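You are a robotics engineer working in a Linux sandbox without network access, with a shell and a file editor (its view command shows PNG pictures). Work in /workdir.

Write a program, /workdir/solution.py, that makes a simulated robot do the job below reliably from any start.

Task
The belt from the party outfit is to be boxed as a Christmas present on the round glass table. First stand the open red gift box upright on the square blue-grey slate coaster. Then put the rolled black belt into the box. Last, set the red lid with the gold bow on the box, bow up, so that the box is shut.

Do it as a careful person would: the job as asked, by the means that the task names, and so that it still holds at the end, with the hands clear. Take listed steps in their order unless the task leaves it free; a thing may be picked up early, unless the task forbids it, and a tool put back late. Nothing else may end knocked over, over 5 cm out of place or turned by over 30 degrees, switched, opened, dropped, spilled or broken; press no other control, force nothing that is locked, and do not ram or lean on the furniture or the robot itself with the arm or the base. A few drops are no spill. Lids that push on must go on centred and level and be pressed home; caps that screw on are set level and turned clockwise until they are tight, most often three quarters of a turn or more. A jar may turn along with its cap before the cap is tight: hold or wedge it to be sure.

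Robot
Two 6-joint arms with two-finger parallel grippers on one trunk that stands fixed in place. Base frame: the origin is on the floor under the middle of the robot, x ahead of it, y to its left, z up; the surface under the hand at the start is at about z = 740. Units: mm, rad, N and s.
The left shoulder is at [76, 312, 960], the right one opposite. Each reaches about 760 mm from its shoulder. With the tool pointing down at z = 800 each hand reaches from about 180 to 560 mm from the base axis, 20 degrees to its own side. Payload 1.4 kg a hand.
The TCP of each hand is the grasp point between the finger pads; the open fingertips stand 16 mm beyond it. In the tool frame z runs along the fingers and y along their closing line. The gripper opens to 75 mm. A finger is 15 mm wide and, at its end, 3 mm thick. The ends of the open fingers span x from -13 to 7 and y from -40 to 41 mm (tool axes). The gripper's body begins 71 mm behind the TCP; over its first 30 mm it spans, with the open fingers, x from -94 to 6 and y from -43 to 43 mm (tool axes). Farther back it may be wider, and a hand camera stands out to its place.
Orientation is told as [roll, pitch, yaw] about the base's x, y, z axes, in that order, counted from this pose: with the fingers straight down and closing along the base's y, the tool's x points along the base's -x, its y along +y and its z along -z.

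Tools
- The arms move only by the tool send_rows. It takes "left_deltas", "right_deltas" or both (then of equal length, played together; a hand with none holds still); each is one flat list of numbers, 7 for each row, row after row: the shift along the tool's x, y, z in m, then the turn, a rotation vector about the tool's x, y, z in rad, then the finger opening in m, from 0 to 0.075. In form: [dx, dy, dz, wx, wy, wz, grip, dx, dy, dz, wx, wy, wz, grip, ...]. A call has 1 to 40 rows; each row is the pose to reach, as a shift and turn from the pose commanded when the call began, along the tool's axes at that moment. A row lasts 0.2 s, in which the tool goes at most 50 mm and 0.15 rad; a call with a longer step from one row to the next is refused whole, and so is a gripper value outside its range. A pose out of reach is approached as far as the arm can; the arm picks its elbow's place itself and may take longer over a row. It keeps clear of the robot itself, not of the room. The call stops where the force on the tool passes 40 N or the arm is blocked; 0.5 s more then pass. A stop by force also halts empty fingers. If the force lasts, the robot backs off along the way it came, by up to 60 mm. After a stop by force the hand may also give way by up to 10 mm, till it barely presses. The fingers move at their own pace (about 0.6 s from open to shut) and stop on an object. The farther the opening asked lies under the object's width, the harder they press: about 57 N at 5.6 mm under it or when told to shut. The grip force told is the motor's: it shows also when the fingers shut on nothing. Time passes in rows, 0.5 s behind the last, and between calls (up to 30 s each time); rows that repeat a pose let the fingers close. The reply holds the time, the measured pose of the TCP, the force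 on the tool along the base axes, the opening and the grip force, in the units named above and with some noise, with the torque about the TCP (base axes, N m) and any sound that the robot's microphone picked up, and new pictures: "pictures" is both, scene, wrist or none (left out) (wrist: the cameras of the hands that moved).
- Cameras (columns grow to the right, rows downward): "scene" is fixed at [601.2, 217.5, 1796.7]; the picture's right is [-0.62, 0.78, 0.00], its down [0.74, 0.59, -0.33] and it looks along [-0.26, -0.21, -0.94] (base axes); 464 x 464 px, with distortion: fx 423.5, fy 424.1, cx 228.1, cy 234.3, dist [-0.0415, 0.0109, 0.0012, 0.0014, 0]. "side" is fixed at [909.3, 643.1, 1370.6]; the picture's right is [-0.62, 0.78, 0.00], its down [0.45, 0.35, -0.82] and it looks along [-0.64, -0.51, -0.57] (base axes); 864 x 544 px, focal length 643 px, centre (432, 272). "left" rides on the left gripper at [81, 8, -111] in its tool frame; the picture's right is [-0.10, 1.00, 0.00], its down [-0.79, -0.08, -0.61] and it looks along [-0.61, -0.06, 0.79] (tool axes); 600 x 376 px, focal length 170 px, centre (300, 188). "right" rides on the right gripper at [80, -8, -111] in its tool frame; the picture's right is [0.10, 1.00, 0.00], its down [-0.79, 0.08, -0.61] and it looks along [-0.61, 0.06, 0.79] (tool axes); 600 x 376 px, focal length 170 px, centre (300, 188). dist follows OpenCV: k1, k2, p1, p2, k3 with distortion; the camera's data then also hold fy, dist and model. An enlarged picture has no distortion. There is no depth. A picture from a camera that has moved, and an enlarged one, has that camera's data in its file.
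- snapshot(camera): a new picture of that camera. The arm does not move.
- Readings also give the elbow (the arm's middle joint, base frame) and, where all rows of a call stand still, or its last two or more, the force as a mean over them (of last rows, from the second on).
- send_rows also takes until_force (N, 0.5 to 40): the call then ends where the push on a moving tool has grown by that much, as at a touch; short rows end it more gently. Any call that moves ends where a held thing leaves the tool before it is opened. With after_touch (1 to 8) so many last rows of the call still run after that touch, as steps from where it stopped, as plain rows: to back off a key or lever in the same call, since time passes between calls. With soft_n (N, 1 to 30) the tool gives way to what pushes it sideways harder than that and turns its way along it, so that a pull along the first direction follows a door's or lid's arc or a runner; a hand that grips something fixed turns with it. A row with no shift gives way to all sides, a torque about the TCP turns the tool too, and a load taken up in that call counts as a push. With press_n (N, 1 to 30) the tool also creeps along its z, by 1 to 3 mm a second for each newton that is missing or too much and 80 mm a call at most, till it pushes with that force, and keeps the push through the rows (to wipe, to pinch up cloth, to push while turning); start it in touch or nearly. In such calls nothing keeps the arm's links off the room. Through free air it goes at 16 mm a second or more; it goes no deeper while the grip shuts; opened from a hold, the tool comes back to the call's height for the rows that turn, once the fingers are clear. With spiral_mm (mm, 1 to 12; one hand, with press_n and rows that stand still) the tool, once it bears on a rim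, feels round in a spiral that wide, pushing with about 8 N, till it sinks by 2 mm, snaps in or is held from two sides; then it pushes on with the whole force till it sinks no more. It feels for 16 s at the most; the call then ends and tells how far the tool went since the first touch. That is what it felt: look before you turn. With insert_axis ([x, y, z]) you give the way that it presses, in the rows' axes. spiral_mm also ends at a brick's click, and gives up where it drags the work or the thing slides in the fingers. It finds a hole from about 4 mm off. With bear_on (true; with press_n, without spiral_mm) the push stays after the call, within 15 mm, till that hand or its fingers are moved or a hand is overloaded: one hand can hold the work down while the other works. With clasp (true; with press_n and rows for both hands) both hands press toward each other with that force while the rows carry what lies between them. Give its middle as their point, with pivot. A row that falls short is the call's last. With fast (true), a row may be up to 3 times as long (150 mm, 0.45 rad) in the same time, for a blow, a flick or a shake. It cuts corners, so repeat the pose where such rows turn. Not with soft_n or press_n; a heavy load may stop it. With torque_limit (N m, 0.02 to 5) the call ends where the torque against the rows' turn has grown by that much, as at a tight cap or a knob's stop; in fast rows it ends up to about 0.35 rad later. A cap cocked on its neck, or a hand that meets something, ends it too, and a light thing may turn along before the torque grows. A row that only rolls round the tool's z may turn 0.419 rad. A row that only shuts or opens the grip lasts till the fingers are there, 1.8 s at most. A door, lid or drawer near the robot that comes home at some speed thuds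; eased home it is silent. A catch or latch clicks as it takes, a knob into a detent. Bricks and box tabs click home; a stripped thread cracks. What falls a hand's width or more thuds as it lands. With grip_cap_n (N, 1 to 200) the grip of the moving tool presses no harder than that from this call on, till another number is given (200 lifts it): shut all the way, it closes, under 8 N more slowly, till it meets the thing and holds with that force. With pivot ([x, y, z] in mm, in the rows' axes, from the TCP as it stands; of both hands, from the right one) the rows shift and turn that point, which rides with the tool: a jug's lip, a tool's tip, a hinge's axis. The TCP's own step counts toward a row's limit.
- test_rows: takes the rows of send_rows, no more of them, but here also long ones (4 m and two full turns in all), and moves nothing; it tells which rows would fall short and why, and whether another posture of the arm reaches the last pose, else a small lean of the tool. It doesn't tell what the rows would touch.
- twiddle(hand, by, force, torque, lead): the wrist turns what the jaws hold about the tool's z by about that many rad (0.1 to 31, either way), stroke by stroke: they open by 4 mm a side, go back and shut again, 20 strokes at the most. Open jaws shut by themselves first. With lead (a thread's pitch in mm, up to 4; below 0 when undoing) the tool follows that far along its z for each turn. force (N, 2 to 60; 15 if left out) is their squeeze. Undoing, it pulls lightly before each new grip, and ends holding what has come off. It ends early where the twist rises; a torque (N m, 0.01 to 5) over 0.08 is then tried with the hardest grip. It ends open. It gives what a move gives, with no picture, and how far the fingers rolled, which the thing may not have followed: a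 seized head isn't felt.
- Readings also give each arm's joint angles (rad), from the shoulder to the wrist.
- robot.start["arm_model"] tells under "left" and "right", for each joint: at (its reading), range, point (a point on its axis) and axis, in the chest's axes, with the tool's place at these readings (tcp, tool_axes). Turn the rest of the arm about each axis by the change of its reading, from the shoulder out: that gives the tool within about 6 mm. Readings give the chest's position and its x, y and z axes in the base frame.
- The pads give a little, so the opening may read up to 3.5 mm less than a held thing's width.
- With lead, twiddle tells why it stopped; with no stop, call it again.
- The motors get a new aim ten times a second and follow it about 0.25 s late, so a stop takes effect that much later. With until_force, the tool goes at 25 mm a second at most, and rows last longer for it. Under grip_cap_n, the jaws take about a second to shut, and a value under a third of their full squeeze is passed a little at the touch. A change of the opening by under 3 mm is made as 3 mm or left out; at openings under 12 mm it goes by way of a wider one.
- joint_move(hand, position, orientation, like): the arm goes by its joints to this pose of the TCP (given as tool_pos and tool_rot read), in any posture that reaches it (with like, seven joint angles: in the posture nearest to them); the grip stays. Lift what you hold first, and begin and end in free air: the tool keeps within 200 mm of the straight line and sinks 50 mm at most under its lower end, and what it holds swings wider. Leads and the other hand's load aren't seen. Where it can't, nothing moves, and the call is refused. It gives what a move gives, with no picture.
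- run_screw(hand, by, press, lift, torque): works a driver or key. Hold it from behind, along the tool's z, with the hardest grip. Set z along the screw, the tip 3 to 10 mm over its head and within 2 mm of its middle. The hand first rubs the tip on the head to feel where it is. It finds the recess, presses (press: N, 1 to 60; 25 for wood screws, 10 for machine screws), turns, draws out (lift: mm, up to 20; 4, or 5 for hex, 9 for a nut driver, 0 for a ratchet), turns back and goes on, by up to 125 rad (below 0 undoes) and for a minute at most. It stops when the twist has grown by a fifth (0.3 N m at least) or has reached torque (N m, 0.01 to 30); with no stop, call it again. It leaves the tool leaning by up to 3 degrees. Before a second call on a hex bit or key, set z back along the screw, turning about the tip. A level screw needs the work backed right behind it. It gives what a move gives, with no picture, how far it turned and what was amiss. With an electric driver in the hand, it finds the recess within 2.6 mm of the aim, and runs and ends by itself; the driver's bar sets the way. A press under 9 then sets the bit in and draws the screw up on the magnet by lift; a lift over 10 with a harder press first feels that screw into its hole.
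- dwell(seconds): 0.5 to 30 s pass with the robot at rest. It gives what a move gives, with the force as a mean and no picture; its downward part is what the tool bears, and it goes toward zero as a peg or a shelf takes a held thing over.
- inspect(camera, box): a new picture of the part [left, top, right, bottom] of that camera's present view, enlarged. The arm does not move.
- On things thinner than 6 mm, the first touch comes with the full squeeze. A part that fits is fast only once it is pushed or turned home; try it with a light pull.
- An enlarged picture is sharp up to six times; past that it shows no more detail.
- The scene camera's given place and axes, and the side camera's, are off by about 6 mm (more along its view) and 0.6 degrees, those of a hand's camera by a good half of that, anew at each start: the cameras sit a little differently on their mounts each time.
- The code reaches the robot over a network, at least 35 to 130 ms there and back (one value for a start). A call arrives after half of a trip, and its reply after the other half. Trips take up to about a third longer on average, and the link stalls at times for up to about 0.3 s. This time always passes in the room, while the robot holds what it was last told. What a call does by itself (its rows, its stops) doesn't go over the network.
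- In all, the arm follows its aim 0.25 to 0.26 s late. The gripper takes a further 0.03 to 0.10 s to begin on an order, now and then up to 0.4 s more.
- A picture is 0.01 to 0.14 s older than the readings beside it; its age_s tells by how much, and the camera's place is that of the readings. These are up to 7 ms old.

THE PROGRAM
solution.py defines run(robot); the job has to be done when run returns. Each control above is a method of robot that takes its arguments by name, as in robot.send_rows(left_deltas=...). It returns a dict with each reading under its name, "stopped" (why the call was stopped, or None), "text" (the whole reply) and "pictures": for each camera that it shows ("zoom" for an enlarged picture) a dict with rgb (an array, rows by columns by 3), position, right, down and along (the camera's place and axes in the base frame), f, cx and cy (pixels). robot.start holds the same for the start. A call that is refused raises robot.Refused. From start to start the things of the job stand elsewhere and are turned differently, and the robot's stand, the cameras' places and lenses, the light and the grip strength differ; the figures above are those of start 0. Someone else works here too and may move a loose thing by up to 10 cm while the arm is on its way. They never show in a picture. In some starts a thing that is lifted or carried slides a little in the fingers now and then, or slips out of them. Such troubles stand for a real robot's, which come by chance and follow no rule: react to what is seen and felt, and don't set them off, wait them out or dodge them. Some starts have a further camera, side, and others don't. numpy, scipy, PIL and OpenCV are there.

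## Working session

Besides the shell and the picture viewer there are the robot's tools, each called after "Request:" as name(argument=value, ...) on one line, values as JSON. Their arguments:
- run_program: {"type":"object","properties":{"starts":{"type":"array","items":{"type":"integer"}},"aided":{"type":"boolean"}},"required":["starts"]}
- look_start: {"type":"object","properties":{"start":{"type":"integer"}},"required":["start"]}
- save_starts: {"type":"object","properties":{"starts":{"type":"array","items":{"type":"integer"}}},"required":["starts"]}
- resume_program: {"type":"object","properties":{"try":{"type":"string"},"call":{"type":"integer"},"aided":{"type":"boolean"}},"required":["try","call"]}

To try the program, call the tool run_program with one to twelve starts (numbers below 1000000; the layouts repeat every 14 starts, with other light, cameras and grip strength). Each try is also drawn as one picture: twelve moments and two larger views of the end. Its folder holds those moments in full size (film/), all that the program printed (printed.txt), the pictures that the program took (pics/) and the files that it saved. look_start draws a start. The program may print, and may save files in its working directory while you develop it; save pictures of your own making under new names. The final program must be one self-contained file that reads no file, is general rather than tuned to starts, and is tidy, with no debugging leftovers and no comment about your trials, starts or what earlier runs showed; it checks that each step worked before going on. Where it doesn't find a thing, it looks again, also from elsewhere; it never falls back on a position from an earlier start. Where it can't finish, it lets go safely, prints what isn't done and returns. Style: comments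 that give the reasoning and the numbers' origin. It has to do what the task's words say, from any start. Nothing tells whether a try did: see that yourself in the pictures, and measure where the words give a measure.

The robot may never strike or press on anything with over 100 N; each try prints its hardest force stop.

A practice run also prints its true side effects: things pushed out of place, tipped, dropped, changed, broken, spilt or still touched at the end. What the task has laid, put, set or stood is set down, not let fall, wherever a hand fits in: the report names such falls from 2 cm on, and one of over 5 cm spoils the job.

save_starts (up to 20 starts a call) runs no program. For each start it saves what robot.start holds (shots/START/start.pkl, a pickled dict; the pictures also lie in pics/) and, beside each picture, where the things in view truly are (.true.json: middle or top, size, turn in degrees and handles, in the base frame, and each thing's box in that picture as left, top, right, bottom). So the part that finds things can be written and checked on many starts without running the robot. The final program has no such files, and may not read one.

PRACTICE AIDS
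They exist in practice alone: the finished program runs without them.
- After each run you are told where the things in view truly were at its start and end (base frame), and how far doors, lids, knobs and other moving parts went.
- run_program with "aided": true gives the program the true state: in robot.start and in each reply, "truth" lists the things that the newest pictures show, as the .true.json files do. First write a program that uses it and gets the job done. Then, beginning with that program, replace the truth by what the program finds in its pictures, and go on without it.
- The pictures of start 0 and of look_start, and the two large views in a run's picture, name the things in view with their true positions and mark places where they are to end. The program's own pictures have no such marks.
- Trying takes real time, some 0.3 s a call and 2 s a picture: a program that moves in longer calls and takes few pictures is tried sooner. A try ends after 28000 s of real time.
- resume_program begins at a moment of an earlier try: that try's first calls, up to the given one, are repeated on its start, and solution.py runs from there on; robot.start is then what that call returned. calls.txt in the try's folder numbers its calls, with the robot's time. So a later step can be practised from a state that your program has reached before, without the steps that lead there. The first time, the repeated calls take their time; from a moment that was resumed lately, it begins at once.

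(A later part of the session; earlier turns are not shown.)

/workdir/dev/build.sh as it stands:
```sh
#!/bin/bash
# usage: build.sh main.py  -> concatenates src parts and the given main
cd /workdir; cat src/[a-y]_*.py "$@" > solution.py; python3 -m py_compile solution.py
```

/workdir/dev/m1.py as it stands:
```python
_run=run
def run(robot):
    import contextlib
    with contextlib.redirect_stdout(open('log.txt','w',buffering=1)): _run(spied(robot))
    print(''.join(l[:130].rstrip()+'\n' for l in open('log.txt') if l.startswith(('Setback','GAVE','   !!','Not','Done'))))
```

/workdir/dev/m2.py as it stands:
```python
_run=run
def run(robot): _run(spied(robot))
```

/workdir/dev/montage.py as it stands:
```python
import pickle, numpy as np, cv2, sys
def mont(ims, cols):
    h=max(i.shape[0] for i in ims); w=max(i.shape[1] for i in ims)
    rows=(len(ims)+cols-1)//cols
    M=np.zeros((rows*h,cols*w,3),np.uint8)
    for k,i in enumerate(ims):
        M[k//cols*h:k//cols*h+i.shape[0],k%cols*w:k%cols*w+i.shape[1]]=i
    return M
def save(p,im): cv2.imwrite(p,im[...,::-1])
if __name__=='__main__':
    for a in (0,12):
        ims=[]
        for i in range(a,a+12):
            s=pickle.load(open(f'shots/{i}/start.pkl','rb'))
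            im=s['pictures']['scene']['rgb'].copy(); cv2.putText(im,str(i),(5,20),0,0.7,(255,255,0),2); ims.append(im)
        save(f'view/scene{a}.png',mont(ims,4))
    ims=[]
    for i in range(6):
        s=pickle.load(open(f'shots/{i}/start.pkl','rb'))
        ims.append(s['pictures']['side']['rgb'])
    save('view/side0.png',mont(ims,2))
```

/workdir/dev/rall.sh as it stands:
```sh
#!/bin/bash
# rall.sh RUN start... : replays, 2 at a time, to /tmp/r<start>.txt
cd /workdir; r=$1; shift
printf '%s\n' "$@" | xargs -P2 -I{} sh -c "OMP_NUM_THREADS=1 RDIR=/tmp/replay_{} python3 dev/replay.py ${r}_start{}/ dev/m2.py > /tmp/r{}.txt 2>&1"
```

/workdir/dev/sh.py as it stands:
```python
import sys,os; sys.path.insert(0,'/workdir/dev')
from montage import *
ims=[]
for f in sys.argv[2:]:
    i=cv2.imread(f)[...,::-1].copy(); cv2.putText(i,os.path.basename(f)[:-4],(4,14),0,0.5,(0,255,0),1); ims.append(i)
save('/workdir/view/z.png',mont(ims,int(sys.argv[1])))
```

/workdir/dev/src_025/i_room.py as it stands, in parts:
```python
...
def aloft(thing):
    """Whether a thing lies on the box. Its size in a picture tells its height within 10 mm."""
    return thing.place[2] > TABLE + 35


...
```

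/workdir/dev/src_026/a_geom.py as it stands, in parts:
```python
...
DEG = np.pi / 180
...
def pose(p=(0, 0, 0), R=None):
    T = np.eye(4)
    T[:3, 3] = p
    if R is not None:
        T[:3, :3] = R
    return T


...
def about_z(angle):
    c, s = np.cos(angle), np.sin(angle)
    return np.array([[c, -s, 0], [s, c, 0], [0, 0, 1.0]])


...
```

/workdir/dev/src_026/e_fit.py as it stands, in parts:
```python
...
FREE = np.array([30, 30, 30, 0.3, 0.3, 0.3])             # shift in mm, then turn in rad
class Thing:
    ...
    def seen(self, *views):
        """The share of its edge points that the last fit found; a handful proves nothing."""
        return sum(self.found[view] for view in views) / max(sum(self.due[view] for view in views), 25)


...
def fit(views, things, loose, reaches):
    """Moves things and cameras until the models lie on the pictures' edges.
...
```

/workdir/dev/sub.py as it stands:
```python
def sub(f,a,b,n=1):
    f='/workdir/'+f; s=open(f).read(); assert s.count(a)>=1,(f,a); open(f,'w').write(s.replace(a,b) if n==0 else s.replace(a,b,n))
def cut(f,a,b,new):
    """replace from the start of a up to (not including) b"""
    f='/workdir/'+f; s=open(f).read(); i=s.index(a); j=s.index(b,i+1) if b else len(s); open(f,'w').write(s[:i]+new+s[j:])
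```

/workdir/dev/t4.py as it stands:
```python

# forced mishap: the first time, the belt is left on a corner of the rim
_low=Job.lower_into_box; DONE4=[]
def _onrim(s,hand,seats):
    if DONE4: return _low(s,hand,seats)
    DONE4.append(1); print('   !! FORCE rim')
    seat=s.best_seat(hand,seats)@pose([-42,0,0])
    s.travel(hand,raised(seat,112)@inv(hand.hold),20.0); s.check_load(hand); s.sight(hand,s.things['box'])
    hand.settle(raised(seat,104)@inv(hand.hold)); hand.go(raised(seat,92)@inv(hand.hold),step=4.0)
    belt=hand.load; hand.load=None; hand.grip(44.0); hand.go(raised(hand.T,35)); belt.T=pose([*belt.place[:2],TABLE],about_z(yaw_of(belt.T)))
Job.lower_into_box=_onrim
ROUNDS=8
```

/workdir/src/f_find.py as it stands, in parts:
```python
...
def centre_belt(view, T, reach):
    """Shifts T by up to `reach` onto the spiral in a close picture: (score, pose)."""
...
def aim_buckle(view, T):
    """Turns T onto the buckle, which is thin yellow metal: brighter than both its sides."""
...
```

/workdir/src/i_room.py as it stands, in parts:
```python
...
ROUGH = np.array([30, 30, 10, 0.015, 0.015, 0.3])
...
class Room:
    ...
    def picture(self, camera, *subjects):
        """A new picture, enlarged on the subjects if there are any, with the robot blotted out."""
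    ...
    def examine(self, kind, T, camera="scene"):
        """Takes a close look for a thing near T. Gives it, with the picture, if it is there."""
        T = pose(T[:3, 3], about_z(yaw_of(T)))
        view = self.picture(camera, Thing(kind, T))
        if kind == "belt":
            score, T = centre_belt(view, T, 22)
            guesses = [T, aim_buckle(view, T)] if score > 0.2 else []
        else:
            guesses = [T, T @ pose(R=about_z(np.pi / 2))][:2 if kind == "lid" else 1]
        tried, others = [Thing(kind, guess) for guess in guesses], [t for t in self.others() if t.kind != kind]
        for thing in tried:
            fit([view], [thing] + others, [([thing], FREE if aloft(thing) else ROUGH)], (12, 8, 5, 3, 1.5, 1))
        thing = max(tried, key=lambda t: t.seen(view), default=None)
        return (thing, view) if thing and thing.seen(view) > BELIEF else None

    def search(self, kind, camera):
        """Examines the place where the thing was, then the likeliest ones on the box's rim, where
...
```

```bash
cd /workdir && for s in 58 60; do echo == $s; grep -A44 "FORCE rim" runs/032_start$s/log.txt | grep -v " go " | cut -c1-200 | tail -n +4 | head -26; done
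```

```text
== 58
 90 grip r to 44.0 w43.8 z877.4
 93 examine lid scene [699.  -34.9 742.3] y40.6 t0.2 | 0.94 of 185
 93 find lid [700.1 -35.1 740. ] y40.6 t0.0 true [701.0, -30.0, 766.0] y-139.0 t0 foot 740.0
 94 examine box scene [462.5  47.4 741.6] y40.5 t0.2 | 0.77 of 258
 94 find box [462.3  47.4 744. ] y40.5 t0.0 true [462.0, 53.0, 793.0] y130.0 t0 foot 744.0
 95 examine belt scene no [462. 100. 740.] y-96.6 t0.0 | bel:65of147 box:46of108
 97 examine belt scene no [462.3  47.4 841.1] y40.5 t0.0 | bel:65of147 box:46of108
 98 examine belt scene [463.1 101.  824.1] y-166.1 t4.6 | 0.69 of 269
 98 find belt [463.1 101.  824.1] y-166.1 t4.6 true [460.0, 89.0, 859.0] y-96.0 t0 foot 840.0
 98 choose belt left c3.5 pitch 26 m0.94/1.14 skew 0 seat [473.9  50.8 748. ] y173.5 t0.0
101 sight SETBACK the belt is not where it was | lid:1of83/1of17 box:37of176/27of93 bel:99of202/108of254
Setback: the belt is not where it was.
104 examine lid scene [699.1 -34.9 742.3] y40.6 t0.2 | 0.94 of 185
104 find lid [700.1 -35.1 740. ] y40.6 t0.0 true [701.0, -30.0, 766.0] y-139.0 t0 foot 740.0
105 examine box scene [462.5  47.4 741.6] y40.5 t0.2 | 0.97 of 207
105 find box [462.3  47.4 744. ] y40.5 t0.0 true [462.0, 53.0, 793.0] y130.0 t0 foot 744.0
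106 examine belt scene [466.6  97.8 817.4] y-165.2 t4.3 | 0.76 of 242
106 find belt [466.6  97.8 817.4] y-165.2 t4.3 true [460.0, 89.0, 859.0] y-96.0 t0 foot 840.0
106 choose belt left c4.5 pitch 29 m0.24/1.09 skew 0 seat [467.4  58.4 748. ] y-102.5 t0.0
110 sight SETBACK the belt is not where it was | lid:1of120/0of0 box:36of173/31of140 bel:83of178/104of236
Setback: the belt is not where it was.
113 examine lid scene [699.1 -34.9 742.3] y40.6 t0.2 | 0.94 of 185
113 find lid [700.1 -35.1 740. ] y40.6 t0.0 true [701.0, -30.0, 766.0] y-139.0 t0 foot 740.0
114 examine box scene [462.5  47.4 741.6] y40.5 t0.2 | 0.97 of 206
114 find box [462.3  47.5 744. ] y40.5 t0.0 true [462.0, 53.0, 793.0] y130.0 t0 foot 744.0
115 examine belt scene [466.7  97.6 816.8] y-165.0 t4.4 | 0.79 of 239
== 60
 90 grip r to 44.0 w44.1 z873.9
 93 examine lid scene [542.5 -92.2 742.4] y101.1 t0.1 | 0.94 of 178
 93 find lid [542.8 -92.2 740.1] y101.1 t0.0 true [554.0, -98.0, 766.0] y101.0 t0 foot 740.0
 94 examine box scene [330.  187.4 741.2] y61.1 t0.1 | 0.78 of 279
 94 find box [330.1 186.8 744. ] y61.1 t0.0 true [339.0, 181.0, 793.0] y-119.0 t0 foot 744.0
 95 examine belt scene no [311.7 236.4 740. ] y-75.7 t0.0 | box:218of279 bel:4of193
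 97 examine belt scene no [330.1 186.8 841.1] y61.1 t0.0 | box:218of279 bel:4of193
 98 examine belt scene [311.3 236.5 842.5] y-75.6 t0.6 | 0.92 of 270
 98 find belt [311.3 236.5 842.5] y-75.6 t0.6 true [324.0, 215.0, 859.0] y-75.0 t0 foot 840.0
 98 choose belt left c3.6 pitch 31 m0.77/0.69 skew 0 seat [325.7 201.8 748. ] y-75.9 t0.0
101 sight l dE [-6.7  5.6  0. ] 2.6 E [-6.7  5.6  0. ] [-0.1 -0.8 -2.5] | lid:7of15/0of0 box:57of110/53of56 bel:191of207/236of264 sp [0.2 0.2 0.2 0.1 0.1 0.1]
101 choose belt left c3.6 pitch 31 m0.77/0.74 skew 0 seat [325.7 201.8 748. ] y-75.9 t0.0
104 sight l dE [ 0.   0.5 -0.1] 0.3 E [-6.7  6.1 -0.1] [-0.2 -1.1 -2.5] | lid:7of20/0of0 box:64of126/46of52 bel:196of206/227of259 sp [0.2 0.2 0.1 0.1 0.1 0.1]
110 grip l to 0.0 w36.5 z876.3
111 check_load d [-4.3 -0.9  0.3] [-2.1  5.   1.4] w36.5 | bel:151of225 box:22of38 [310.4 240.2 841.8] y-74.1 t6.4 true [324.0, 215.0, 859.0] y-75.0 t5 foot 834.0
113 check_load d [ 1.5 -0.3  1.9] [ 1.3  0.  -1.5] w36.5 | bel:211of228 box:20of39 [307.4 241.2 864.2] y-75.6 t6.8 true [321.0, 217.0, 879.0] y-75.0 t6 foot 853.0
115 check_load d [ 0.1  0.  -0. ] [ 0.  -0.1  0.2] w36.5 | bel:208of229 box:29of82 [324.  199.1 852.6] y-75.7 t0.9 true [337.0, 177.0, 870.0] y-75.0 t1 foot 850.0
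117 sight l dE [-1.   0.3 -0.7] 0.6 E [-7.5  6.4 -0.7] [ 0.4 -0.8 -2.8] | lid:45of54/0of0 box:118of165/151of167 bel:166of188/202of220 sp [2.8 1.4 0.4 0.2 0.2 0.3]
122 check_load d [-0.6  0.5 -0.3] [0.2 0.2 0. ] w36.5 | bel:193of227 box:72of83 [323.6 197.6 842.8] y-75.5 t1.0 true [337.0, 176.0, 861.0] y-75.0 t1 foot 841.0
124 sight l dE [-0.3  0.1 -0. ] 0.1 E [-7.8  6.5 -0.7] [ 0.3 -0.9 -2.9] | lid:44of54/0of0 box:120of167/154of167 bel:173of189/198of219 sp [2.7 1.4 0.4 0.2 0.2 0.3]
```

```bash
cd /workdir && python3 - <<'E'
exec(open('dev/sub.py').read())
cut('src/i_room.py','''            guesses = [T, aim_buckle(view, T)] if score > 0.2 else []''','''        thing = max(tried''','''            # Before something bright the buckle doesn't stand out; then every turn is tried.
            guesses = [aim_buckle(view, T)] + [T @ pose(R=about_z(yaw)) for yaw in np.arange(0, 360, 20) * DEG] if score > 0.2 else []
        else:
            guesses = [T, T @ pose(R=about_z(np.pi / 2))][:2 if kind == "lid" else 1]
        tried, others = [], [t for t in self.others() if t.kind != kind]
        for thing in (Thing(kind, guess) for guess in guesses):
            fit([view], [thing] + others, [([thing], FREE if aloft(thing) else ROUGH)], (12, 8, 5, 3, 1.5, 1))
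            tried.append(thing)
            if len(tried) > 1 and max(t.seen(view) for t in tried) > 0.85:
                break
''')
E
sed -n '/def examine/,/def search/p' src/i_room.py; cat dev/t4.py dev/m2.py > /tmp/m4.py; python3 dev/replay.py 032_start58/ /tmp/m4.py 100 2>&1 | grep -E "examine belt|DIVERGED|sight" | cut -c1-160; grep -h "examine belt scene \[" runs/02[5-9]*/log.txt runs/03[01]*/log.txt | awk -F'|' '{print $2}' | grep -v bel | awk '{print $1}' | sort | uniq -c | tr '\n' ';'
```

```text
    def examine(self, kind, T, camera="scene"):
        """Takes a close look for a thing near T. Gives it, with the picture, if it is there."""
        T = pose(T[:3, 3], about_z(yaw_of(T)))
        view = self.picture(camera, Thing(kind, T))
        if kind == "belt":
            score, T = centre_belt(view, T, 22)
            # Before something bright the buckle doesn't stand out; then every turn is tried.
            guesses = [aim_buckle(view, T)] + [T @ pose(R=about_z(yaw)) for yaw in np.arange(0, 360, 20) * DEG] if score > 0.2 else []
        else:
            guesses = [T, T @ pose(R=about_z(np.pi / 2))][:2 if kind == "lid" else 1]
        tried, others = [], [t for t in self.others() if t.kind != kind]
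        for thing in (Thing(kind, guess) for guess in guesses):
            fit([view], [thing] + others, [([thing], FREE if aloft(thing) else ROUGH)], (12, 8, 5, 3, 1.5, 1))
            tried.append(thing)
            if len(tried) > 1 and max(t.seen(view) for t in tried) > 0.85:
                break
        thing = max(tried, key=lambda t: t.seen(view), default=None)
        return (thing, view) if thing and thing.seen(view) > BELIEF else None

    def search(self, kind, camera):
 12 examine belt scene [ 475.1 -231.9  736.9] y-113.2 t0.8 | 0.90 of 260
 18 examine belt scene [ 473.7 -224.7  739.7] y-113.3 t0.6 | 0.92 of 282
 21 sight l dE [-0.4 -7.   4.4] 3.5 E [-0.4 -7.   4.4] [-2.7 -2.2 -0.2] | lid:60of76/52of77 box:146of173/161of174 coa:97of98/0of0 sp [0.8 0.7 0.4 0.1 0.1 0.2]
 24 sight l dE [-0.4 -1.9 -0.1] 0.3 E [-0.5 -8.6  3.6] [-2.7 -2.1  0.2] | lid:52of68/51of70 box:143of165/158of165 coa:97of98/5of5 sp [0.9 0.8 0.4 0.1 0.2 0.2]
 53 examine belt scene [ 473.6 -224.6  740. ] y-113.3 t0.6 | 0.90 of 282
 56 sight SETBACK the belt is not where it was | lid:0of21/0of0 bel:57of180/83of254
 61 examine belt scene no [ 473.8 -224.4  740. ] y-113.3 t0.0 | box:267of272
 63 examine belt scene no [462.3  47.4 841. ] y40.5 t0.0 | box:267of272
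 64 examine belt scene [ 511.2 -280.8  739.6] y-115.4 t0.6 | 0.93 of 260
 67 sight r dE [ 1.5 -4.2 -3.6] 2.2 E [ 1.5 -4.2 -3.6] [1.3 1.2 1.4] | lid:99of126/0of0 box:88of89/0of0 bel:188of209/246of264 sp [2.  1.2 0.4 0.1 0.1 0.3]
 70 sight r dE [0.8 0.1 0. ] 0.2 E [ 2.3 -4.2 -3.8] [1.1 1.2 1.2] | lid:92of112/0of0 box:89of93/0of0 bel:192of208/236of261 sp [2.  1.3 0.4 0.1 0.1 0.3]
 84 sight r dE [-3.8 -2.  -1.1] 0.3 E [ 2.3 -7.4 -4.7] [1.7 0.8 0.9] | lid:127of147/127of147 box:90of97/94of99 bel:177of186/195of210 sp [1.4 2.5 0.6 0.3 0.1 0.3
 95 examine belt scene no [462. 100. 740.] y-96.6 t0.0 | bel:74of190 box:46of106
 97 examine belt scene no [462.3  47.4 841.1] y40.5 t0.0 | bel:74of190 box:46of106
 98 examine belt scene [464.2 100.3 837.1] y-96.1 t2.2 | 0.89 of 239
      1 0.64;      2 0.76;      3 0.77;      2 0.78;      2 0.79;      5 0.80;      2 0.81;      5 0.82;      7 0.83;      8 0.84;      6 0.85;      5 0.86;      8 0.87;      8 0.88;     10 0.89;     16 0.90;      8 0.91;     12 0.92;     15 0.93;     10 0.94;      3 0.95;      4 0.96;      4 0.97;      1 0.98;
```

```bash
cd /workdir && sed -i 's|s.i+=1\n            if s.i<len|&|' dev/replay.py && dev/rall.sh 029 35 36 37 39 40 41 42 43 44 45 46 47; for s in 35 36 37 39 40 41 42 43 44 45 46 47; do grep -A1 "examine belt scene \[" /tmp/r$s.txt | python3 -c "
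import sys,re
o=''
for l in sys.stdin:
    if 'examine' in l: sc=l.split('|')[1].split()[0]
    if 'find belt' in l:
        y=[float(x) for x in re.findall(r' y(-?[\d.]+)',l)]; o+=f' {sc}:{(y[0]-y[1]+180)%360-180:.0f}' if len(y)>1 else ''
print($s,o)"; grep -E "DIVERGED|Traceback" /tmp/r$s.txt; done
```

```text
35  0.92:-2 0.90:-2 0.88:-2
DIVERGED at 65 inspect recorded snapshot
36  0.87:-4 0.88:-3 0.87:-2 0.85:-0
37  0.85:-2 0.84:-1 0.87:-1 0.87:-0
39  0.82:-14 0.75:4 0.77:0 0.80:2 0.83:-37
40  0.84:-0 0.87:-2 0.85:2 0.81:-1
41  0.94:-0 0.89:-2 0.92:-2 0.90:-2 0.90:-0
42  0.94:-1 0.96:-1 0.97:-1 0.83:-0
43  0.84:0 0.84:-0 0.85:-0 0.84:-0 0.80:0
44  0.97:-0 0.97:-0 0.98:-0 0.83:-0
45  0.90:-3 0.89:-3 0.88:-3 0.91:-3 0.86:0
46  0.90:-2 0.84:-0 0.84:-0 0.88:1
47  0.91:0 0.87:-3 0.86:-3 0.82:-0
```

```bash
cd /workdir && grep "examine belt" runs/029_start39/log.txt | cut -c1-120; echo; grep -E "examine belt|sight" /tmp/r39.txt | cut -c1-170; python3 dev/sh.py 3 $(ls runs/029_start39/o0{11,12,13,14}.jpg 2>/dev/null) $(grep "examine belt scene \[" runs/029_start39/log.txt | awk '{printf "runs/029_start39/o%03d.jpg ",$1}')
```

```text
 12 examine belt scene [ 381.1 -103.4  741.6] y-158.1 t0.7 | 0.82 of 219
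 18 examine belt scene [ 386.  -100.8  733.6] y-171.0 t0.4 | 0.64 of 271
 29 examine belt scene [ 386.5 -101.2  739.4] y-151.4 t0.4 | 0.77 of 271
 64 examine belt scene [ 386.5 -101.1  738.2] y-151.5 t0.3 | 0.81 of 272
107 examine belt scene [347.6 217.3 746.3] y-87.3 t0.2 | 0.83 of 233

 12 examine belt scene [ 381.1 -103.4  741.6] y-158.1 t0.7 | 0.82 of 219
 18 examine belt scene [ 386.6 -101.4  741.9] y-147.4 t0.5 | 0.75 of 271
 21 sight SETBACK the box is not where it was | lid:24of114/23of114 box:38of233/31of233
 29 examine belt scene [ 386.5 -101.2  739.4] y-151.4 t0.4 | 0.77 of 271
 32 sight l dE [-9.9 -1.5  2.8] 4.5 E [-9.9 -1.5  2.8] [ 3.4 -1.5 -2.6] | box:184of221/212of223 coa:41of44/0of0 sp [0.7 1.2 0.4 0.1 0.1 0.5]
 35 sight l dE [-1.1 -2.2 -0.1] 0.2 E [-10.6  -3.7   1.7] [ 3.5 -1.8 -2.4] | box:185of223/204of223 coa:39of46/0of0 sp [0.6 1.2 0.4 0.1 0.2 0.5]
 64 examine belt scene [ 386.4 -101.1  740.1] y-148.8 t0.4 | 0.80 of 270
 67 sight l dE [ 0.1 -0.6  2. ] 1.5 E [-11.7 -11.2  -0.5] [-4.8 -0.1  0.1] | lid:49of54/5of6 bel:154of182/246of257 sp [0.9 1.5 0.4 0.3 0.2 0.5]
 70 sight l dE [-1.7 -1.5  0.2] 0.2 E [-13.3 -12.7  -0.5] [-5.   0.   0.2] | lid:32of39/0of0 bel:165of192/235of245 sp [0.9 2.1 0.4 0.3 0.3 0.8]
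 84 sight l dE [-6.4 -2.8  2.9] 1.1 E [-11.5  -4.7   3.7] [-3.4 -3.4  0.1] | lid:33of55/0of0 box:139of181/165of182 bel:138of148/166of181 sp [2.7 2.9 0.4 0.2 0.2 0.6]
 91 sight l dE [-0.3  1.5 -0.5] 0.1 E [-11.7  -3.3   3.8] [-3.1 -3.6 -0. ] | lid:38of52/16of17 box:145of182/162of183 bel:131of153/161of185 sp [2.4 2.9 0.4 0.2 0.2 0.7]
 98 sight l dE [-0.3  1.3 -0.5] 0.6 E [-11.9  -2.1   3.5] [-3.4 -3.6 -0.6] | lid:18of31/22of33 box:169of191/180of191 bel:84of93/105of115 sp [2.7 2.9 0.3 0.2 0.2 0.6]
107 examine belt scene [346.5 221.6 735.5] y-120.2 t0.5 | 0.83 of 227
110 sight r dE [-4.9 -5.5 -6.9] 4.6 E [-4.9 -5.5 -6.9] [-0.6  2.3 -3.9] | lid:151of166/149of167 sp [3.  3.  0.4 0.2 0.2 1.6]
113 sight r dE [ 0.2 -0.4  0.1] 0.1 E [-4.7 -6.  -7.2] [-0.5  2.4 -3.9] | lid:144of161/143of161 sp [3.  3.  0.4 0.2 0.2 1.6]
148 sight r dE [ 1.  -2.   2.9] 2.2 E [ -1.  -12.1  -9.7] [-1.5  2.6 -4.3] | lid:98of111/95of113 box:59of64/59of64 sp [4.1 3.9 2.  1.2 0.6 1.6]
```

View /workdir/view/z.png

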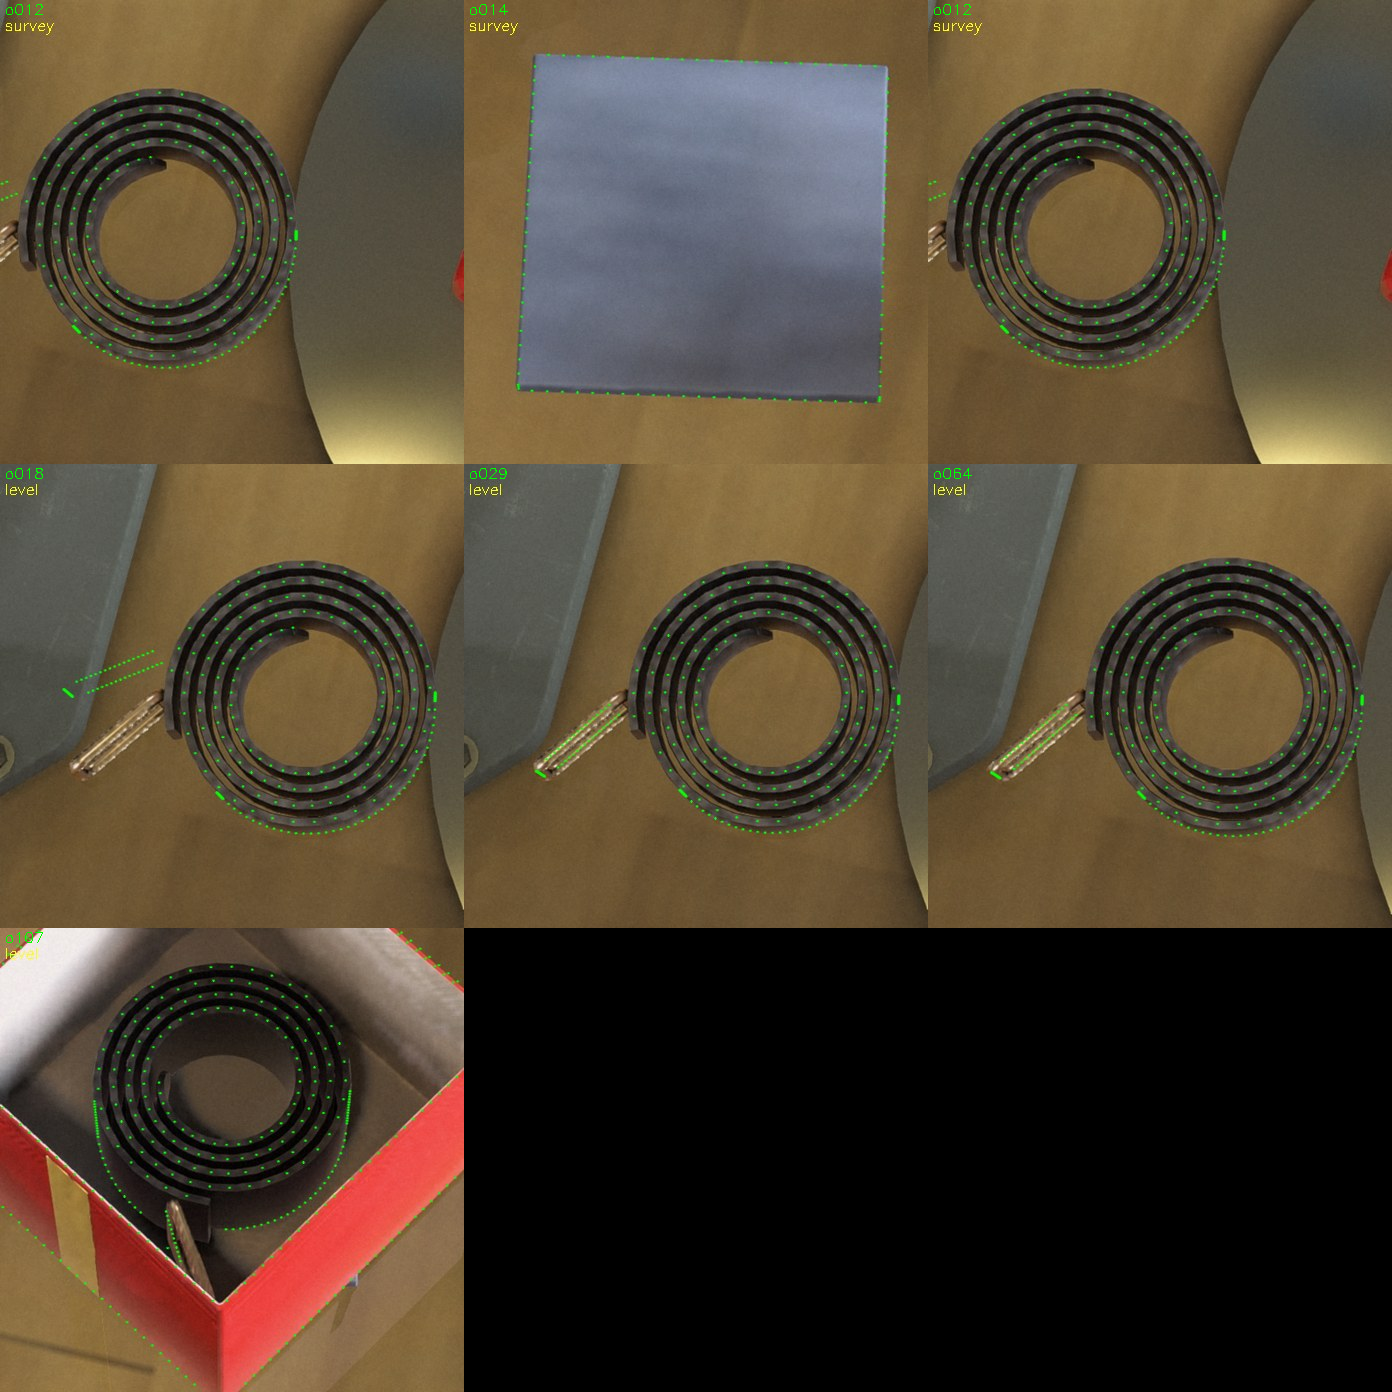

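```bash
cd /workdir && python3 - <<'E'
exec(open('dev/sub.py').read())
cut('src/i_room.py','''        view = self.picture(camera, Thing(kind, T))
        if kind == "belt":''','''        tried, others = [], [t for t''','''        # The belt may point anywhere; the lid's ribbon runs along one pair of sides or the other.
        yaws = {"belt": np.arange(0, 360, 20), "lid": [0, 90]}.get(kind, [0])
        turns = [pose(R=about_z(yaw * DEG)) for yaw in yaws]
        view = self.picture(camera, *(Thing(kind, T @ turned) for turned in turns))
        guesses = [T @ turned for turned in turns]
        if kind == "belt":
            score, T = centre_belt(view, T, 22)
            guesses = [aim_buckle(view, T)] + [T @ turned for turned in turns] if score > 0.2 else []
''')
E
sed -n '/def examine/,/def search/p' src/i_room.py; dev/build.sh dev/spy.py dev/m1.py
```

```text
    def examine(self, kind, T, camera="scene"):
        """Takes a close look for a thing near T. Gives it, with the picture, if it is there."""
        T = pose(T[:3, 3], about_z(yaw_of(T)))
        # The belt may point anywhere; the lid's ribbon runs along one pair of sides or the other.
        yaws = {"belt": np.arange(0, 360, 20), "lid": [0, 90]}.get(kind, [0])
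        turns = [pose(R=about_z(yaw * DEG)) for yaw in yaws]
        view = self.picture(camera, *(Thing(kind, T @ turned) for turned in turns))
        guesses = [T @ turned for turned in turns]
        if kind == "belt":
            score, T = centre_belt(view, T, 22)
            guesses = [aim_buckle(view, T)] + [T @ turned for turned in turns] if score > 0.2 else []
        tried, others = [], [t for t in self.others() if t.kind != kind]
        for thing in (Thing(kind, guess) for guess in guesses):
            fit([view], [thing] + others, [([thing], FREE if aloft(thing) else ROUGH)], (12, 8, 5, 3, 1.5, 1))
            tried.append(thing)
            if len(tried) > 1 and max(t.seen(view) for t in tried) > 0.85:
                break
        thing = max(tried, key=lambda t: t.seen(view), default=None)
        return (thing, view) if thing and thing.seen(view) > BELIEF else None

    def search(self, kind, camera):
```

Request:
run_program(starts=[59,61,62,63,64,65,66,67,68,69,70,71], aided=true)

```text
start 59: the program ran to its end; ended at 172 s after 131 calls; force stops 0; side effects: none; picture: runs/033_start59/film.png
truly, at the start (base frame, mm): gift box middle [456.0, 216.0, 788.0], turned 112.0 degrees; slate coaster middle [301.0, -16.0, 742.0], turned 33.0 degrees; rolled belt middle [416.0, -244.0, 759.0], turned 72.0 degrees; gift box top [456.0, 216.0, 744.0], turned 112.0 degrees; gift box lid middle [641.0, -91.0, 766.0], turned 110.0 degrees
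truly, at the end (base frame, mm): gift box middle [302.0, -15.0, 793.0], turned 50.0 degrees; slate coaster middle [301.0, -16.0, 742.0], turned 33.0 degrees; rolled belt middle [305.0, -10.0, 767.0], turned 96.0 degrees; gift box top [302.0, -15.0, 748.0], turned 50.0 degrees; gift box lid middle [303.0, -15.0, 841.0], turned 50.0 degrees
Done: the belt is in the shut box, which stands on the coaster.

start 61: the program ran to its end; ended at 190 s after 154 calls; force stops 0; side effects: none; picture: runs/033_start61/film.png
truly, at the start (base frame, mm): gift box middle [560.0, 175.0, 788.0], turned 89.0 degrees; slate coaster middle [419.0, 77.0, 742.0], turned -86.0 degrees; rolled belt middle [418.0, -248.0, 759.0], turned -164.0 degrees; gift box top [560.0, 175.0, 744.0], turned 89.0 degrees; gift box lid middle [574.0, -32.0, 766.0], turned 45.0 degrees
truly, at the end (base frame, mm): gift box middle [420.0, 77.0, 793.0], turned 47.0 degrees; slate coaster middle [419.0, 77.0, 742.0], turned -86.0 degrees; rolled belt middle [415.0, 70.0, 767.0], turned -89.0 degrees; gift box top [420.0, 77.0, 748.0], turned 47.0 degrees; gift box lid middle [420.0, 78.0, 841.0], turned 47.0 degrees
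   !! moved 20 box [560.0, 175.0, 788.0] [652.0, 187.0, 789.0] yaw 89.0 89.0 tilt 0 [[190.0, 441.0, 990.0], [190.0, -440.0, 990.0]
Setback: the box is not where it was.
Done: the belt is in the shut box, which stands on the coaster.

start 62: the program ran to its end; ended at 169 s after 134 calls; force stops 0; side effects: none; picture: runs/033_start62/film.png
truly, at the start (base frame, mm): gift box middle [479.0, 196.0, 788.0], turned 126.0 degrees; slate coaster middle [354.0, -11.0, 742.0], turned 106.0 degrees; rolled belt middle [294.0, -220.0, 759.0], turned -7.0 degrees; gift box top [479.0, 196.0, 744.0], turned 126.0 degrees; gift box lid middle [567.0, -147.0, 766.0], turned -173.0 degrees; grey power bank middle [752.0, -506.0, 914.0], turned -94.0 degrees
truly, at the end (base frame, mm): gift box middle [353.0, -10.0, 793.0], turned 44.0 degrees; slate coaster middle [354.0, -11.0, 742.0], turned 106.0 degrees; rolled belt middle [356.0, -11.0, 767.0], turned -5.0 degrees; gift box top [353.0, -10.0, 748.0], turned 44.0 degrees; gift box lid middle [354.0, -11.0, 841.0], turned -136.0 degrees
Done: the belt is in the shut box, which stands on the coaster.

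start 63: the program ran to its end; ended at 178 s after 138 calls; force stops 0; side effects: none; picture: runs/033_start63/film.png
truly, at the start (base frame, mm): gift box middle [531.0, 282.0, 788.0], turned -20.0 degrees; slate coaster middle [354.0, 168.0, 742.0], turned -102.0 degrees; rolled belt middle [421.0, -210.0, 759.0], turned -172.0 degrees; gift box top [531.0, 282.0, 744.0], turned -20.0 degrees; gift box lid middle [624.0, 31.0, 766.0], turned -180.0 degrees
truly, at the end (base frame, mm): gift box middle [357.0, 171.0, 793.0], turned -32.0 degrees; slate coaster middle [354.0, 168.0, 742.0], turned -102.0 degrees; rolled belt middle [355.0, 161.0, 767.0], turned -77.0 degrees; gift box top [357.0, 171.0, 748.0], turned -32.0 degrees; gift box lid middle [358.0, 170.0, 841.0], turned 148.0 degrees
Done: the belt is in the shut box, which stands on the coaster.

start 64: the program ran to its end; ended at 186 s after 142 calls; force stops 0; side effects: none; picture: runs/033_start64/film.png
truly, at the start (base frame, mm): gift box middle [682.0, 201.0, 788.0], turned -56.0 degrees; slate coaster middle [383.0, 243.0, 742.0], turned 55.0 degrees; rolled belt middle [427.0, -121.0, 759.0], turned -125.0 degrees; gift box top [682.0, 201.0, 744.0], turned -56.0 degrees; gift box lid middle [654.0, -1.0, 766.0], turned -172.0 degrees
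truly, at the end (base frame, mm): gift box middle [383.0, 245.0, 793.0], turned -32.0 degrees; slate coaster middle [383.0, 243.0, 742.0], turned 55.0 degrees; rolled belt middle [387.0, 250.0, 767.0], turned 7.0 degrees; gift box top [383.0, 245.0, 748.0], turned -32.0 degrees; gift box lid middle [383.0, 245.0, 841.0], turned -122.0 degrees
Done: the belt is in the shut box, which stands on the coaster.

start 65: the program ran to its end; ended at 222 s after 150 calls; force stops 0; side effects: none; picture: runs/033_start65/film.png
truly, at the start (base frame, mm): gift box middle [533.0, 193.0, 788.0], turned 0.0 degrees; slate coaster middle [325.0, 185.0, 742.0], turned 168.0 degrees; rolled belt middle [330.0, -200.0, 759.0], turned 152.0 degrees; gift box top [533.0, 193.0, 744.0], turned 0.0 degrees; gift box lid middle [578.0, -28.0, 766.0], turned -52.0 degrees
truly, at the end (base frame, mm): gift box middle [326.0, 184.0, 793.0], turned 63.0 degrees; slate coaster middle [325.0, 185.0, 742.0], turned 168.0 degrees; rolled belt middle [325.0, 182.0, 767.0], turned -73.0 degrees; gift box top [326.0, 184.0, 748.0], turned 63.0 degrees; gift box lid middle [325.0, 185.0, 841.0], turned -117.0 degrees
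   !! moved 19 box [533.0, 193.0, 788.0] [498.0, 157.0, 789.0] yaw 0.0 -1.0 tilt 0 [[189.0, 440.0, 991.0], [191.0, -441.0, 992.0]]
Setback: the box is not where it was.
Done: the belt is in the shut box, which stands on the coaster.

start 66: the program ran to its end; ended at 192 s after 136 calls; force stops 0; side effects: none; picture: runs/033_start66/film.png
truly, at the start (base frame, mm): gift box middle [612.0, 170.0, 788.0], turned 56.0 degrees; slate coaster middle [416.0, 126.0, 742.0], turned 0.0 degrees; rolled belt middle [378.0, -206.0, 759.0], turned -47.0 degrees; gift box top [612.0, 170.0, 744.0], turned 56.0 degrees; gift box lid middle [727.0, -45.0, 766.0], turned -148.0 degrees
truly, at the end (base frame, mm): gift box middle [415.0, 123.0, 793.0], turned 50.0 degrees; slate coaster middle [416.0, 126.0, 742.0], turned 0.0 degrees; rolled belt middle [411.0, 113.0, 767.0], turned -87.0 degrees; gift box top [415.0, 123.0, 748.0], turned 50.0 degrees; gift box lid middle [416.0, 123.0, 841.0], turned -130.0 degrees
Done: the belt is in the shut box, which stands on the coaster.

start 67: the program ran to its end; ended at 179 s after 144 calls; force stops 0; side effects: none; picture: runs/033_start67/film.png
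truly, at the start (base frame, mm): gift box middle [548.0, 157.0, 788.0], turned -104.0 degrees; slate coaster middle [359.0, 209.0, 742.0], turned 102.0 degrees; rolled belt middle [379.0, -110.0, 759.0], turned -152.0 degrees; gift box top [548.0, 157.0, 744.0], turned -104.0 degrees; gift box lid middle [564.0, -37.0, 766.0], turned 174.0 degrees
truly, at the end (base frame, mm): gift box middle [361.0, 210.0, 793.0], turned -121.0 degrees; slate coaster middle [359.0, 209.0, 742.0], turned 102.0 degrees; rolled belt middle [363.0, 205.0, 767.0], turned -85.0 degrees; gift box top [361.0, 210.0, 748.0], turned -121.0 degrees; gift box lid middle [362.0, 210.0, 841.0], turned -121.0 degrees
Done: the belt is in the shut box, which stands on the coaster.

start 68: the program ran to its end; ended at 178 s after 136 calls; force stops 0; side effects: none; picture: runs/033_start68/film.png
truly, at the start (base frame, mm): gift box middle [695.0, 159.0, 788.0], turned -29.0 degrees; slate coaster middle [386.0, 128.0, 742.0], turned -21.0 degrees; rolled belt middle [321.0, -220.0, 759.0], turned 89.0 degrees; gift box top [695.0, 159.0, 744.0], turned -29.0 degrees; gift box lid middle [525.0, -152.0, 766.0], turned -86.0 degrees
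truly, at the end (base frame, mm): gift box middle [389.0, 129.0, 793.0], turned -37.0 degrees; slate coaster middle [386.0, 128.0, 742.0], turned -21.0 degrees; rolled belt middle [390.0, 134.0, 767.0], turned 100.0 degrees; gift box top [389.0, 129.0, 748.0], turned -37.0 degrees; gift box lid middle [390.0, 128.0, 841.0], turned -127.0 degrees
Done: the belt is in the shut box, which stands on the coaster.

start 69: the program ran to its end; ended at 169 s after 132 calls; force stops 0; side effects: none; picture: runs/033_start69/film.png
truly, at the start (base frame, mm): gift box middle [675.0, 183.0, 788.0], turned -84.0 degrees; slate coaster middle [461.0, 133.0, 742.0], turned 21.0 degrees; rolled belt middle [417.0, -225.0, 759.0], turned 85.0 degrees; gift box top [675.0, 183.0, 744.0], turned -84.0 degrees; gift box lid middle [576.0, -214.0, 766.0], turned -137.0 degrees
truly, at the end (base frame, mm): gift box middle [463.0, 134.0, 793.0], turned -134.0 degrees; slate coaster middle [461.0, 133.0, 742.0], turned 21.0 degrees; rolled belt middle [460.0, 136.0, 767.0], turned 93.0 degrees; gift box top [463.0, 134.0, 748.0], turned -134.0 degrees; gift box lid middle [463.0, 135.0, 841.0], turned -134.0 degrees
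Done: the belt is in the shut box, which stands on the coaster.

start 70: the program ran to its end; ended at 181 s after 137 calls; force stops 0; side effects: none; picture: runs/033_start70/film.png
truly, at the start (base frame, mm): gift box middle [577.0, 167.0, 788.0], turned -95.0 degrees; slate coaster middle [418.0, 142.0, 742.0], turned -42.0 degrees; rolled belt middle [326.0, -241.0, 759.0], turned -99.0 degrees; gift box top [577.0, 167.0, 744.0], turned -95.0 degrees; gift box lid middle [517.0, -132.0, 766.0], turned 68.0 degrees
truly, at the end (base frame, mm): gift box middle [416.0, 142.0, 793.0], turned -129.0 degrees; slate coaster middle [418.0, 142.0, 742.0], turned -42.0 degrees; rolled belt middle [413.0, 133.0, 767.0], turned -86.0 degrees; gift box top [416.0, 142.0, 748.0], turned -129.0 degrees; gift box lid middle [416.0, 142.0, 841.0], turned 51.0 degrees
Done: the belt is in the shut box, which stands on the coaster.

start 71: the program ran to its end; ended at 165 s after 134 calls; force stops 0; side effects: none; picture: runs/033_start71/film.png
truly, at the start (base frame, mm): gift box middle [549.0, 232.0, 788.0], turned 158.0 degrees; slate coaster middle [361.0, 90.0, 742.0], turned 49.0 degrees; rolled belt middle [428.0, -119.0, 759.0], turned 116.0 degrees; gift box top [549.0, 232.0, 744.0], turned 158.0 degrees; gift box lid middle [631.0, -112.0, 766.0], turned -24.0 degrees
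truly, at the end (base frame, mm): gift box middle [362.0, 95.0, 793.0], turned 144.0 degrees; slate coaster middle [361.0, 90.0, 742.0], turned 49.0 degrees; rolled belt middle [364.0, 97.0, 767.0], turned 95.0 degrees; gift box top [362.0, 95.0, 748.0], turned 144.0 degrees; gift box lid middle [363.0, 96.0, 841.0], turned 54.0 degrees
Done: the belt is in the shut box, which stands on the coaster.
```

```bash
cd /workdir && cat > dev/margins.py <<'E'
import sys,re,glob,numpy as np
rows={}
for f in sorted(sum([glob.glob(f'/workdir/runs/{r}_start*/log.txt') for r in sys.argv[1:]],[])):
    s=f.split('/')[-2]; L=open(f).read().split('\n'); kind=None
    for i,l in enumerate(L):
        w=l.split()
        if len(w)<3: continue
        if w[1]=='choose' and w[2] in('box','belt','lid'): kind=w[2]
        if 'SETBACK' in l: continue
        if w[1] in('sight','check_load','watch_load','track') and kind:
            m=re.search(kind[:3]+r':((?:\d+of\d+/?)+)',l)
            if m:
                p=[tuple(map(int,x.split('of'))) for x in m.group(1).split('/')]
                r=p[-1][0]/max(p[-1][1],25) if w[1]!='watch_load' else sum(a for a,b in p)/max(sum(b for a,b in p),25)
                rows.setdefault((w[1],kind),[]).append((round(r,2),s[4:]+':'+w[0]))
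        if w[1]=='examine' and 'no' not in w[3:5]:
            rows.setdefault(('examine',w[2]),[]).append((float(l.split('|')[1].split()[0]),s[4:]+':'+w[0]))
        if w[1]=='go':
            F=np.linalg.norm([float(x) for x in re.findall(r'-?\d+\.\d*',l.split('F[')[1])]); rows.setdefault(('-force',kind),[]).append((-round(F,1),s[4:]+':'+w[0]))
        if w[1]=='check_load' and kind=='belt': rows.setdefault(('width',kind),[]).append((float(re.search(r' w([\d.]+)',l).group(1)),s[4:]+':'+w[0]))
    n=sum('watch_load' in l and 'lid:' in l and 'rel' in L[i+1] for i,l in enumerate(L[:-1])); rows.setdefault(('-lidlooks',''),[]).append((-n,s[4:]))
for k,v in sorted(rows.items(),key=str): v.sort(); print(k,'med',v[len(v)//2][0],' '.join(f'{a}@{b[5:]}' for a,b in v[:5]))
E
python3 dev/margins.py 029 033
```

```text
('-force', 'belt') med -3.4 -16.9@69:74 -16.2@63:74 -13.5@69:72 -13.3@64:69 -13.1@36:55
('-force', 'box') med -3.2 -15.2@65:30 -13.3@36:33 -13.3@41:19 -12.7@64:26 -12.0@71:19
('-force', 'lid') med -3.7 -17.7@43:126 -17.3@45:113 -16.1@66:94 -16.0@35:109 -15.5@59:92
('-force', None) med -3.6 -6.7@61:2 -6.2@43:1 -5.9@47:1 -5.3@36:2 -5.3@64:1
('-lidlooks', '') med -3 -3@35 -3@36 -3@37 -3@39 -3@40
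('check_load', 'belt') med 0.94 0.84@70:68 0.85@41:65 0.85@46:59 0.85@70:66 0.86@37:64
('check_load', 'box') med 0.95 0.77@61:50 0.82@41:31 0.84@41:34 0.88@37:31 0.88@37:33
('check_load', 'lid') med 0.84 0.52@64:132 0.66@46:106 0.67@66:126 0.7@44:108 0.7@44:130
('examine', 'belt') med 0.88 0.64@39:18 0.77@39:29 0.77@59:91 0.78@65:66 0.79@68:94
('examine', 'box') med 0.98 0.88@43:10 0.88@43:16 0.91@71:16 0.92@59:50 0.92@71:10
('examine', 'coaster') med 1.0 0.91@70:14 0.94@62:14 0.95@69:14 0.97@62:17 0.98@47:14
('examine', 'lid') med 0.94 0.81@64:138 0.84@59:15 0.84@59:49 0.84@59:8 0.84@59:89
('sight', 'belt') med 0.92 0.82@41:96 0.83@69:77 0.84@65:98 0.85@40:69 0.85@40:76
('sight', 'box') med 0.97 0.83@43:35 0.91@37:24 0.91@39:35 0.92@71:24 0.93@62:24
('sight', 'lid') med 0.86 0.6@43:128 0.73@70:136 0.79@46:95 0.8@41:156 0.8@43:131
('track', 'belt') med 0.28 0.04@46:84 0.05@62:88 0.08@47:88 0.12@61:102 0.14@71:89
('track', 'box') med 0.9 0.67@66:47 0.76@44:46 0.8@43:57 0.82@65:61 0.83@63:48
('track', 'lid') med 0.85 0.64@64:135 0.73@45:141 0.8@44:133 0.8@59:124 0.81@62:127
('watch_load', 'box') med 0.97 0.92@61:58 0.93@42:37 0.93@42:43 0.93@61:52 0.95@39:50
('watch_load', 'lid') med 0.85 0.71@46:108 0.71@46:118 0.72@42:118 0.74@42:115 0.75@42:109
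('width', 'belt') med 35.6 33.1@45:76 33.1@45:79 33.1@45:81 33.1@45:88 33.1@45:95
```

```bash
cd /workdir && dev/build.sh && python3 - <<'E'
import ast,re,collections
src=open('solution.py').read(); t=ast.parse(src)
loads=collections.Counter(); stores=set(); aload=collections.Counter(); astore=set()
for n in ast.walk(t):
    if isinstance(n,ast.Name): (loads.update([n.id]) if isinstance(n.ctx,ast.Load) else stores.add(n.id))
    if isinstance(n,ast.Attribute): (aload.update([n.attr]) if isinstance(n.ctx,ast.Load) else astore.add(n.attr))
print('names',[s for s in stores if not loads[s]]); print('attrs',[s for s in astore if not aload[s]])
for n in ast.walk(t):
    if isinstance(n,(ast.FunctionDef,ast.ClassDef)) and not loads[n.name] and not aload[n.name]: print('def',n.name)
    if isinstance(n,(ast.Import,ast.ImportFrom)): print('imp',[a.name for a in n.names if not loads[a.asname or a.name]],end=' ')
    if isinstance(n,ast.FunctionDef):
        used={m.id for m in ast.walk(n) if isinstance(m,ast.Name) and isinstance(m.ctx,ast.Load)}
        un=[a.arg for a in n.args.args if a.arg not in used and a.arg!='self']+[m.id for m in ast.walk(n) if isinstance(m,ast.Name) and isinstance(m.ctx,ast.Store) and m.id not in used and m.id!='_']
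        if un: print('unused in',n.name,un)
L=src.split('\n'); print(len(L),[sum(len(l)>w for l in L) for w in (110,120,125,130)])
E
grep -n '.\{121,\}' src/*.py | cut -c1-200
```

```text
names ['_']
attrs ['force']
imp [] imp [] imp [] imp [] imp [] imp [] imp [] imp [] def run
1763 [69, 30, 17, 4]
src/b_arm.py:32:        return np.array([shoulder, elbow, wrist, crossing, crossing + MOTOR_OUT * (np.cos(hand) * out - np.sin(hand) * UP)])
src/c_hand.py:42:        causes = np.column_stack([SHIFT_ERROR * np.eye(6, 3)] + [change(self.chain.forward(q + d)) for d in np.diag(JOINT_ERROR)])
src/e_fit.py:90:    outline += [straight(foot[k], foot[k] + (BELT_HEIGHT - BELT_FOOT) * UP, out[k], 2.5) for k in np.flatnonzero(facing[1:] != facing[:-1])]
src/e_fit.py:156:        return {thing.kind, other.kind} == {"lid", "box"} and not (aloft(thing) or aloft(other)) and gap(thing.T, other.T)[0] < 125
src/e_fit.py:158:    return [other for other in things if other is not thing and other.kind in ("box", "lid", "belt") and not clash(other)]
src/e_fit.py:203:        keep = view.shows(points) & unhidden(thing, points, eye, others) & (scale > (0.8 if look in ("line", "wire") else 0))
src/e_fit.py:232:    inner, outer = ndimage.maximum_filter1d(red, 7, axis=1, origin=3), ndimage.minimum_filter1d(red, 7, axis=1, origin=-3)
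src/e_fit.py:272:                reach = np.maximum(2.0, scale * (min(reach_mm, 2.0) if thing.kind == "belt" and look != "wire" else reach_mm))
src/e_fit.py:288:                pull = np.stack([np.sum((view.project(points + 0.1 * e) - uv) * normal, -1) for e in np.eye(3)], -1) * 10
src/e_fit.py:348:                contrast = (view.sample(inner, soft) - view.sample(outer, soft)) * view.inside(inner) * view.inside(outer)
src/f_find.py:81:            step = top.mean(colour, band(a, b, COASTER_HALF - 5, 5, 40)) - top.mean(colour, band(a, b, COASTER_HALF + 5, 5, 40))
src/f_find.py:116:    strength = np.hypot(*(cv2.filter2D(lines, -1, np.float32(wave(phase) * turns / turns.sum())) for wave in (np.cos, np.sin)))
src/g_shape.py:12:    return np.concatenate([np.linspace(a, b, 2 + int(np.linalg.norm(b - a) / spacing))[:-1] for a, b in ends] + [corners[-1:]])
src/g_shape.py:38:        ring = (BELT_END + 1.5 - angle[::-1] * BELT_PITCH / (2 * np.pi))[:, None] * np.c_[np.cos(angle), np.sin(angle), 0 * angle]
src/g_shape.py:43:    return np.concatenate([block_points((-half, -half, 0), (half, half, height), 16), np.c_[x.ravel(), y.ravel(), 0 * x.ravel()]])
src/h_plan.py:42:                    tool = pose(R=about_z(np.pi / 2)) @ back @ pose([ahead, 0, 0], tool_axes(0, pitch)) @ pose(-FINGERTIP)
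src/h_plan.py:76:        cost[k] += crowding(min(clearance(at[k], balls, others + FIXTURES), clearance(raised(at[k], 6), balls, [thing])))
src/h_plan.py:98:            heapq.heappush(queue, (total + crowding(clearance(at[g, s], balls, others + FIXTURES) + leeway), True, g, s))
src/h_plan.py:107:        return np.array([np.hypot(x, y), np.arctan2(y, x), z, wrap(heading - np.arctan2(y, x))]), pose(R=about_z(-heading)) @ T
src/h_plan.py:151:        return grip + room_for(thing.kind, shifted(thing.T, pull / 2), others) + spot_cost(thing.kind, there.T, others, stood)
src/h_plan.py:160:    spots = {"belt": [(0, 0, BELT_HEIGHT - 9)], "lid": product((-45, 45), (-45, 45), [LID_HEIGHT - 4]), "box": []}[thing.kind]
src/h_plan.py:193:                    T = box.T @ pose(R=about_z(corner * np.pi / 2)) @ pose([x, y, BOX_FLOOR], about_z(43 * DEG + turned))
src/h_plan.py:199:    spots = [pose([x, y, TABLE], about_z(yaw)) for x, y, yaw in product(range(370, 571, 50), range(-200, 201, 50), np.arange(0, 360, 30) * DEG)]
src/h_plan.py:230:    for tilt, height, outward in ((9, 12, 8), (9, -10, 8), (9, -10, -5), (0, -10, -7), (0, -18, -7), (0, -LID_DEPTH - 3, -2)):
src/i_room.py:119:        thing.T = pose(thing.place + ray * (self.floor_under(thing) - thing.place[2]) / ray[2], about_z(yaw_of(thing.T)))
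src/i_room.py:145:        fit(views, things, [([self.lenses["scene"]] + views, CAMERA_ERROR)] + [([t], STANDING) for t in things], (2, 1.5, 1))
src/j_job.py:114:            if not rock or self.track(hand, thing, view) or not self.track(hand, Thing(thing.kind, hand.T @ hand.hold), view):
src/j_job.py:139:        ways = [(cost, hand, touch) for hand in self.hands.values() for touch, cost in touches(hand, thing, pull, others)
src/j_job.py:202:            return min(hand.margin(np.array(way(corner))).min(), clearance(np.array(way(corner)), balls, FIXTURES).min() / 60)
src/j_job.py:277:        spots = [pose(box.place + about_z(heading) @ [-90, 0, 165], tool_axes(heading, 35 * DEG)) for heading in np.arange(-90, 91, 20) * DEG]
```

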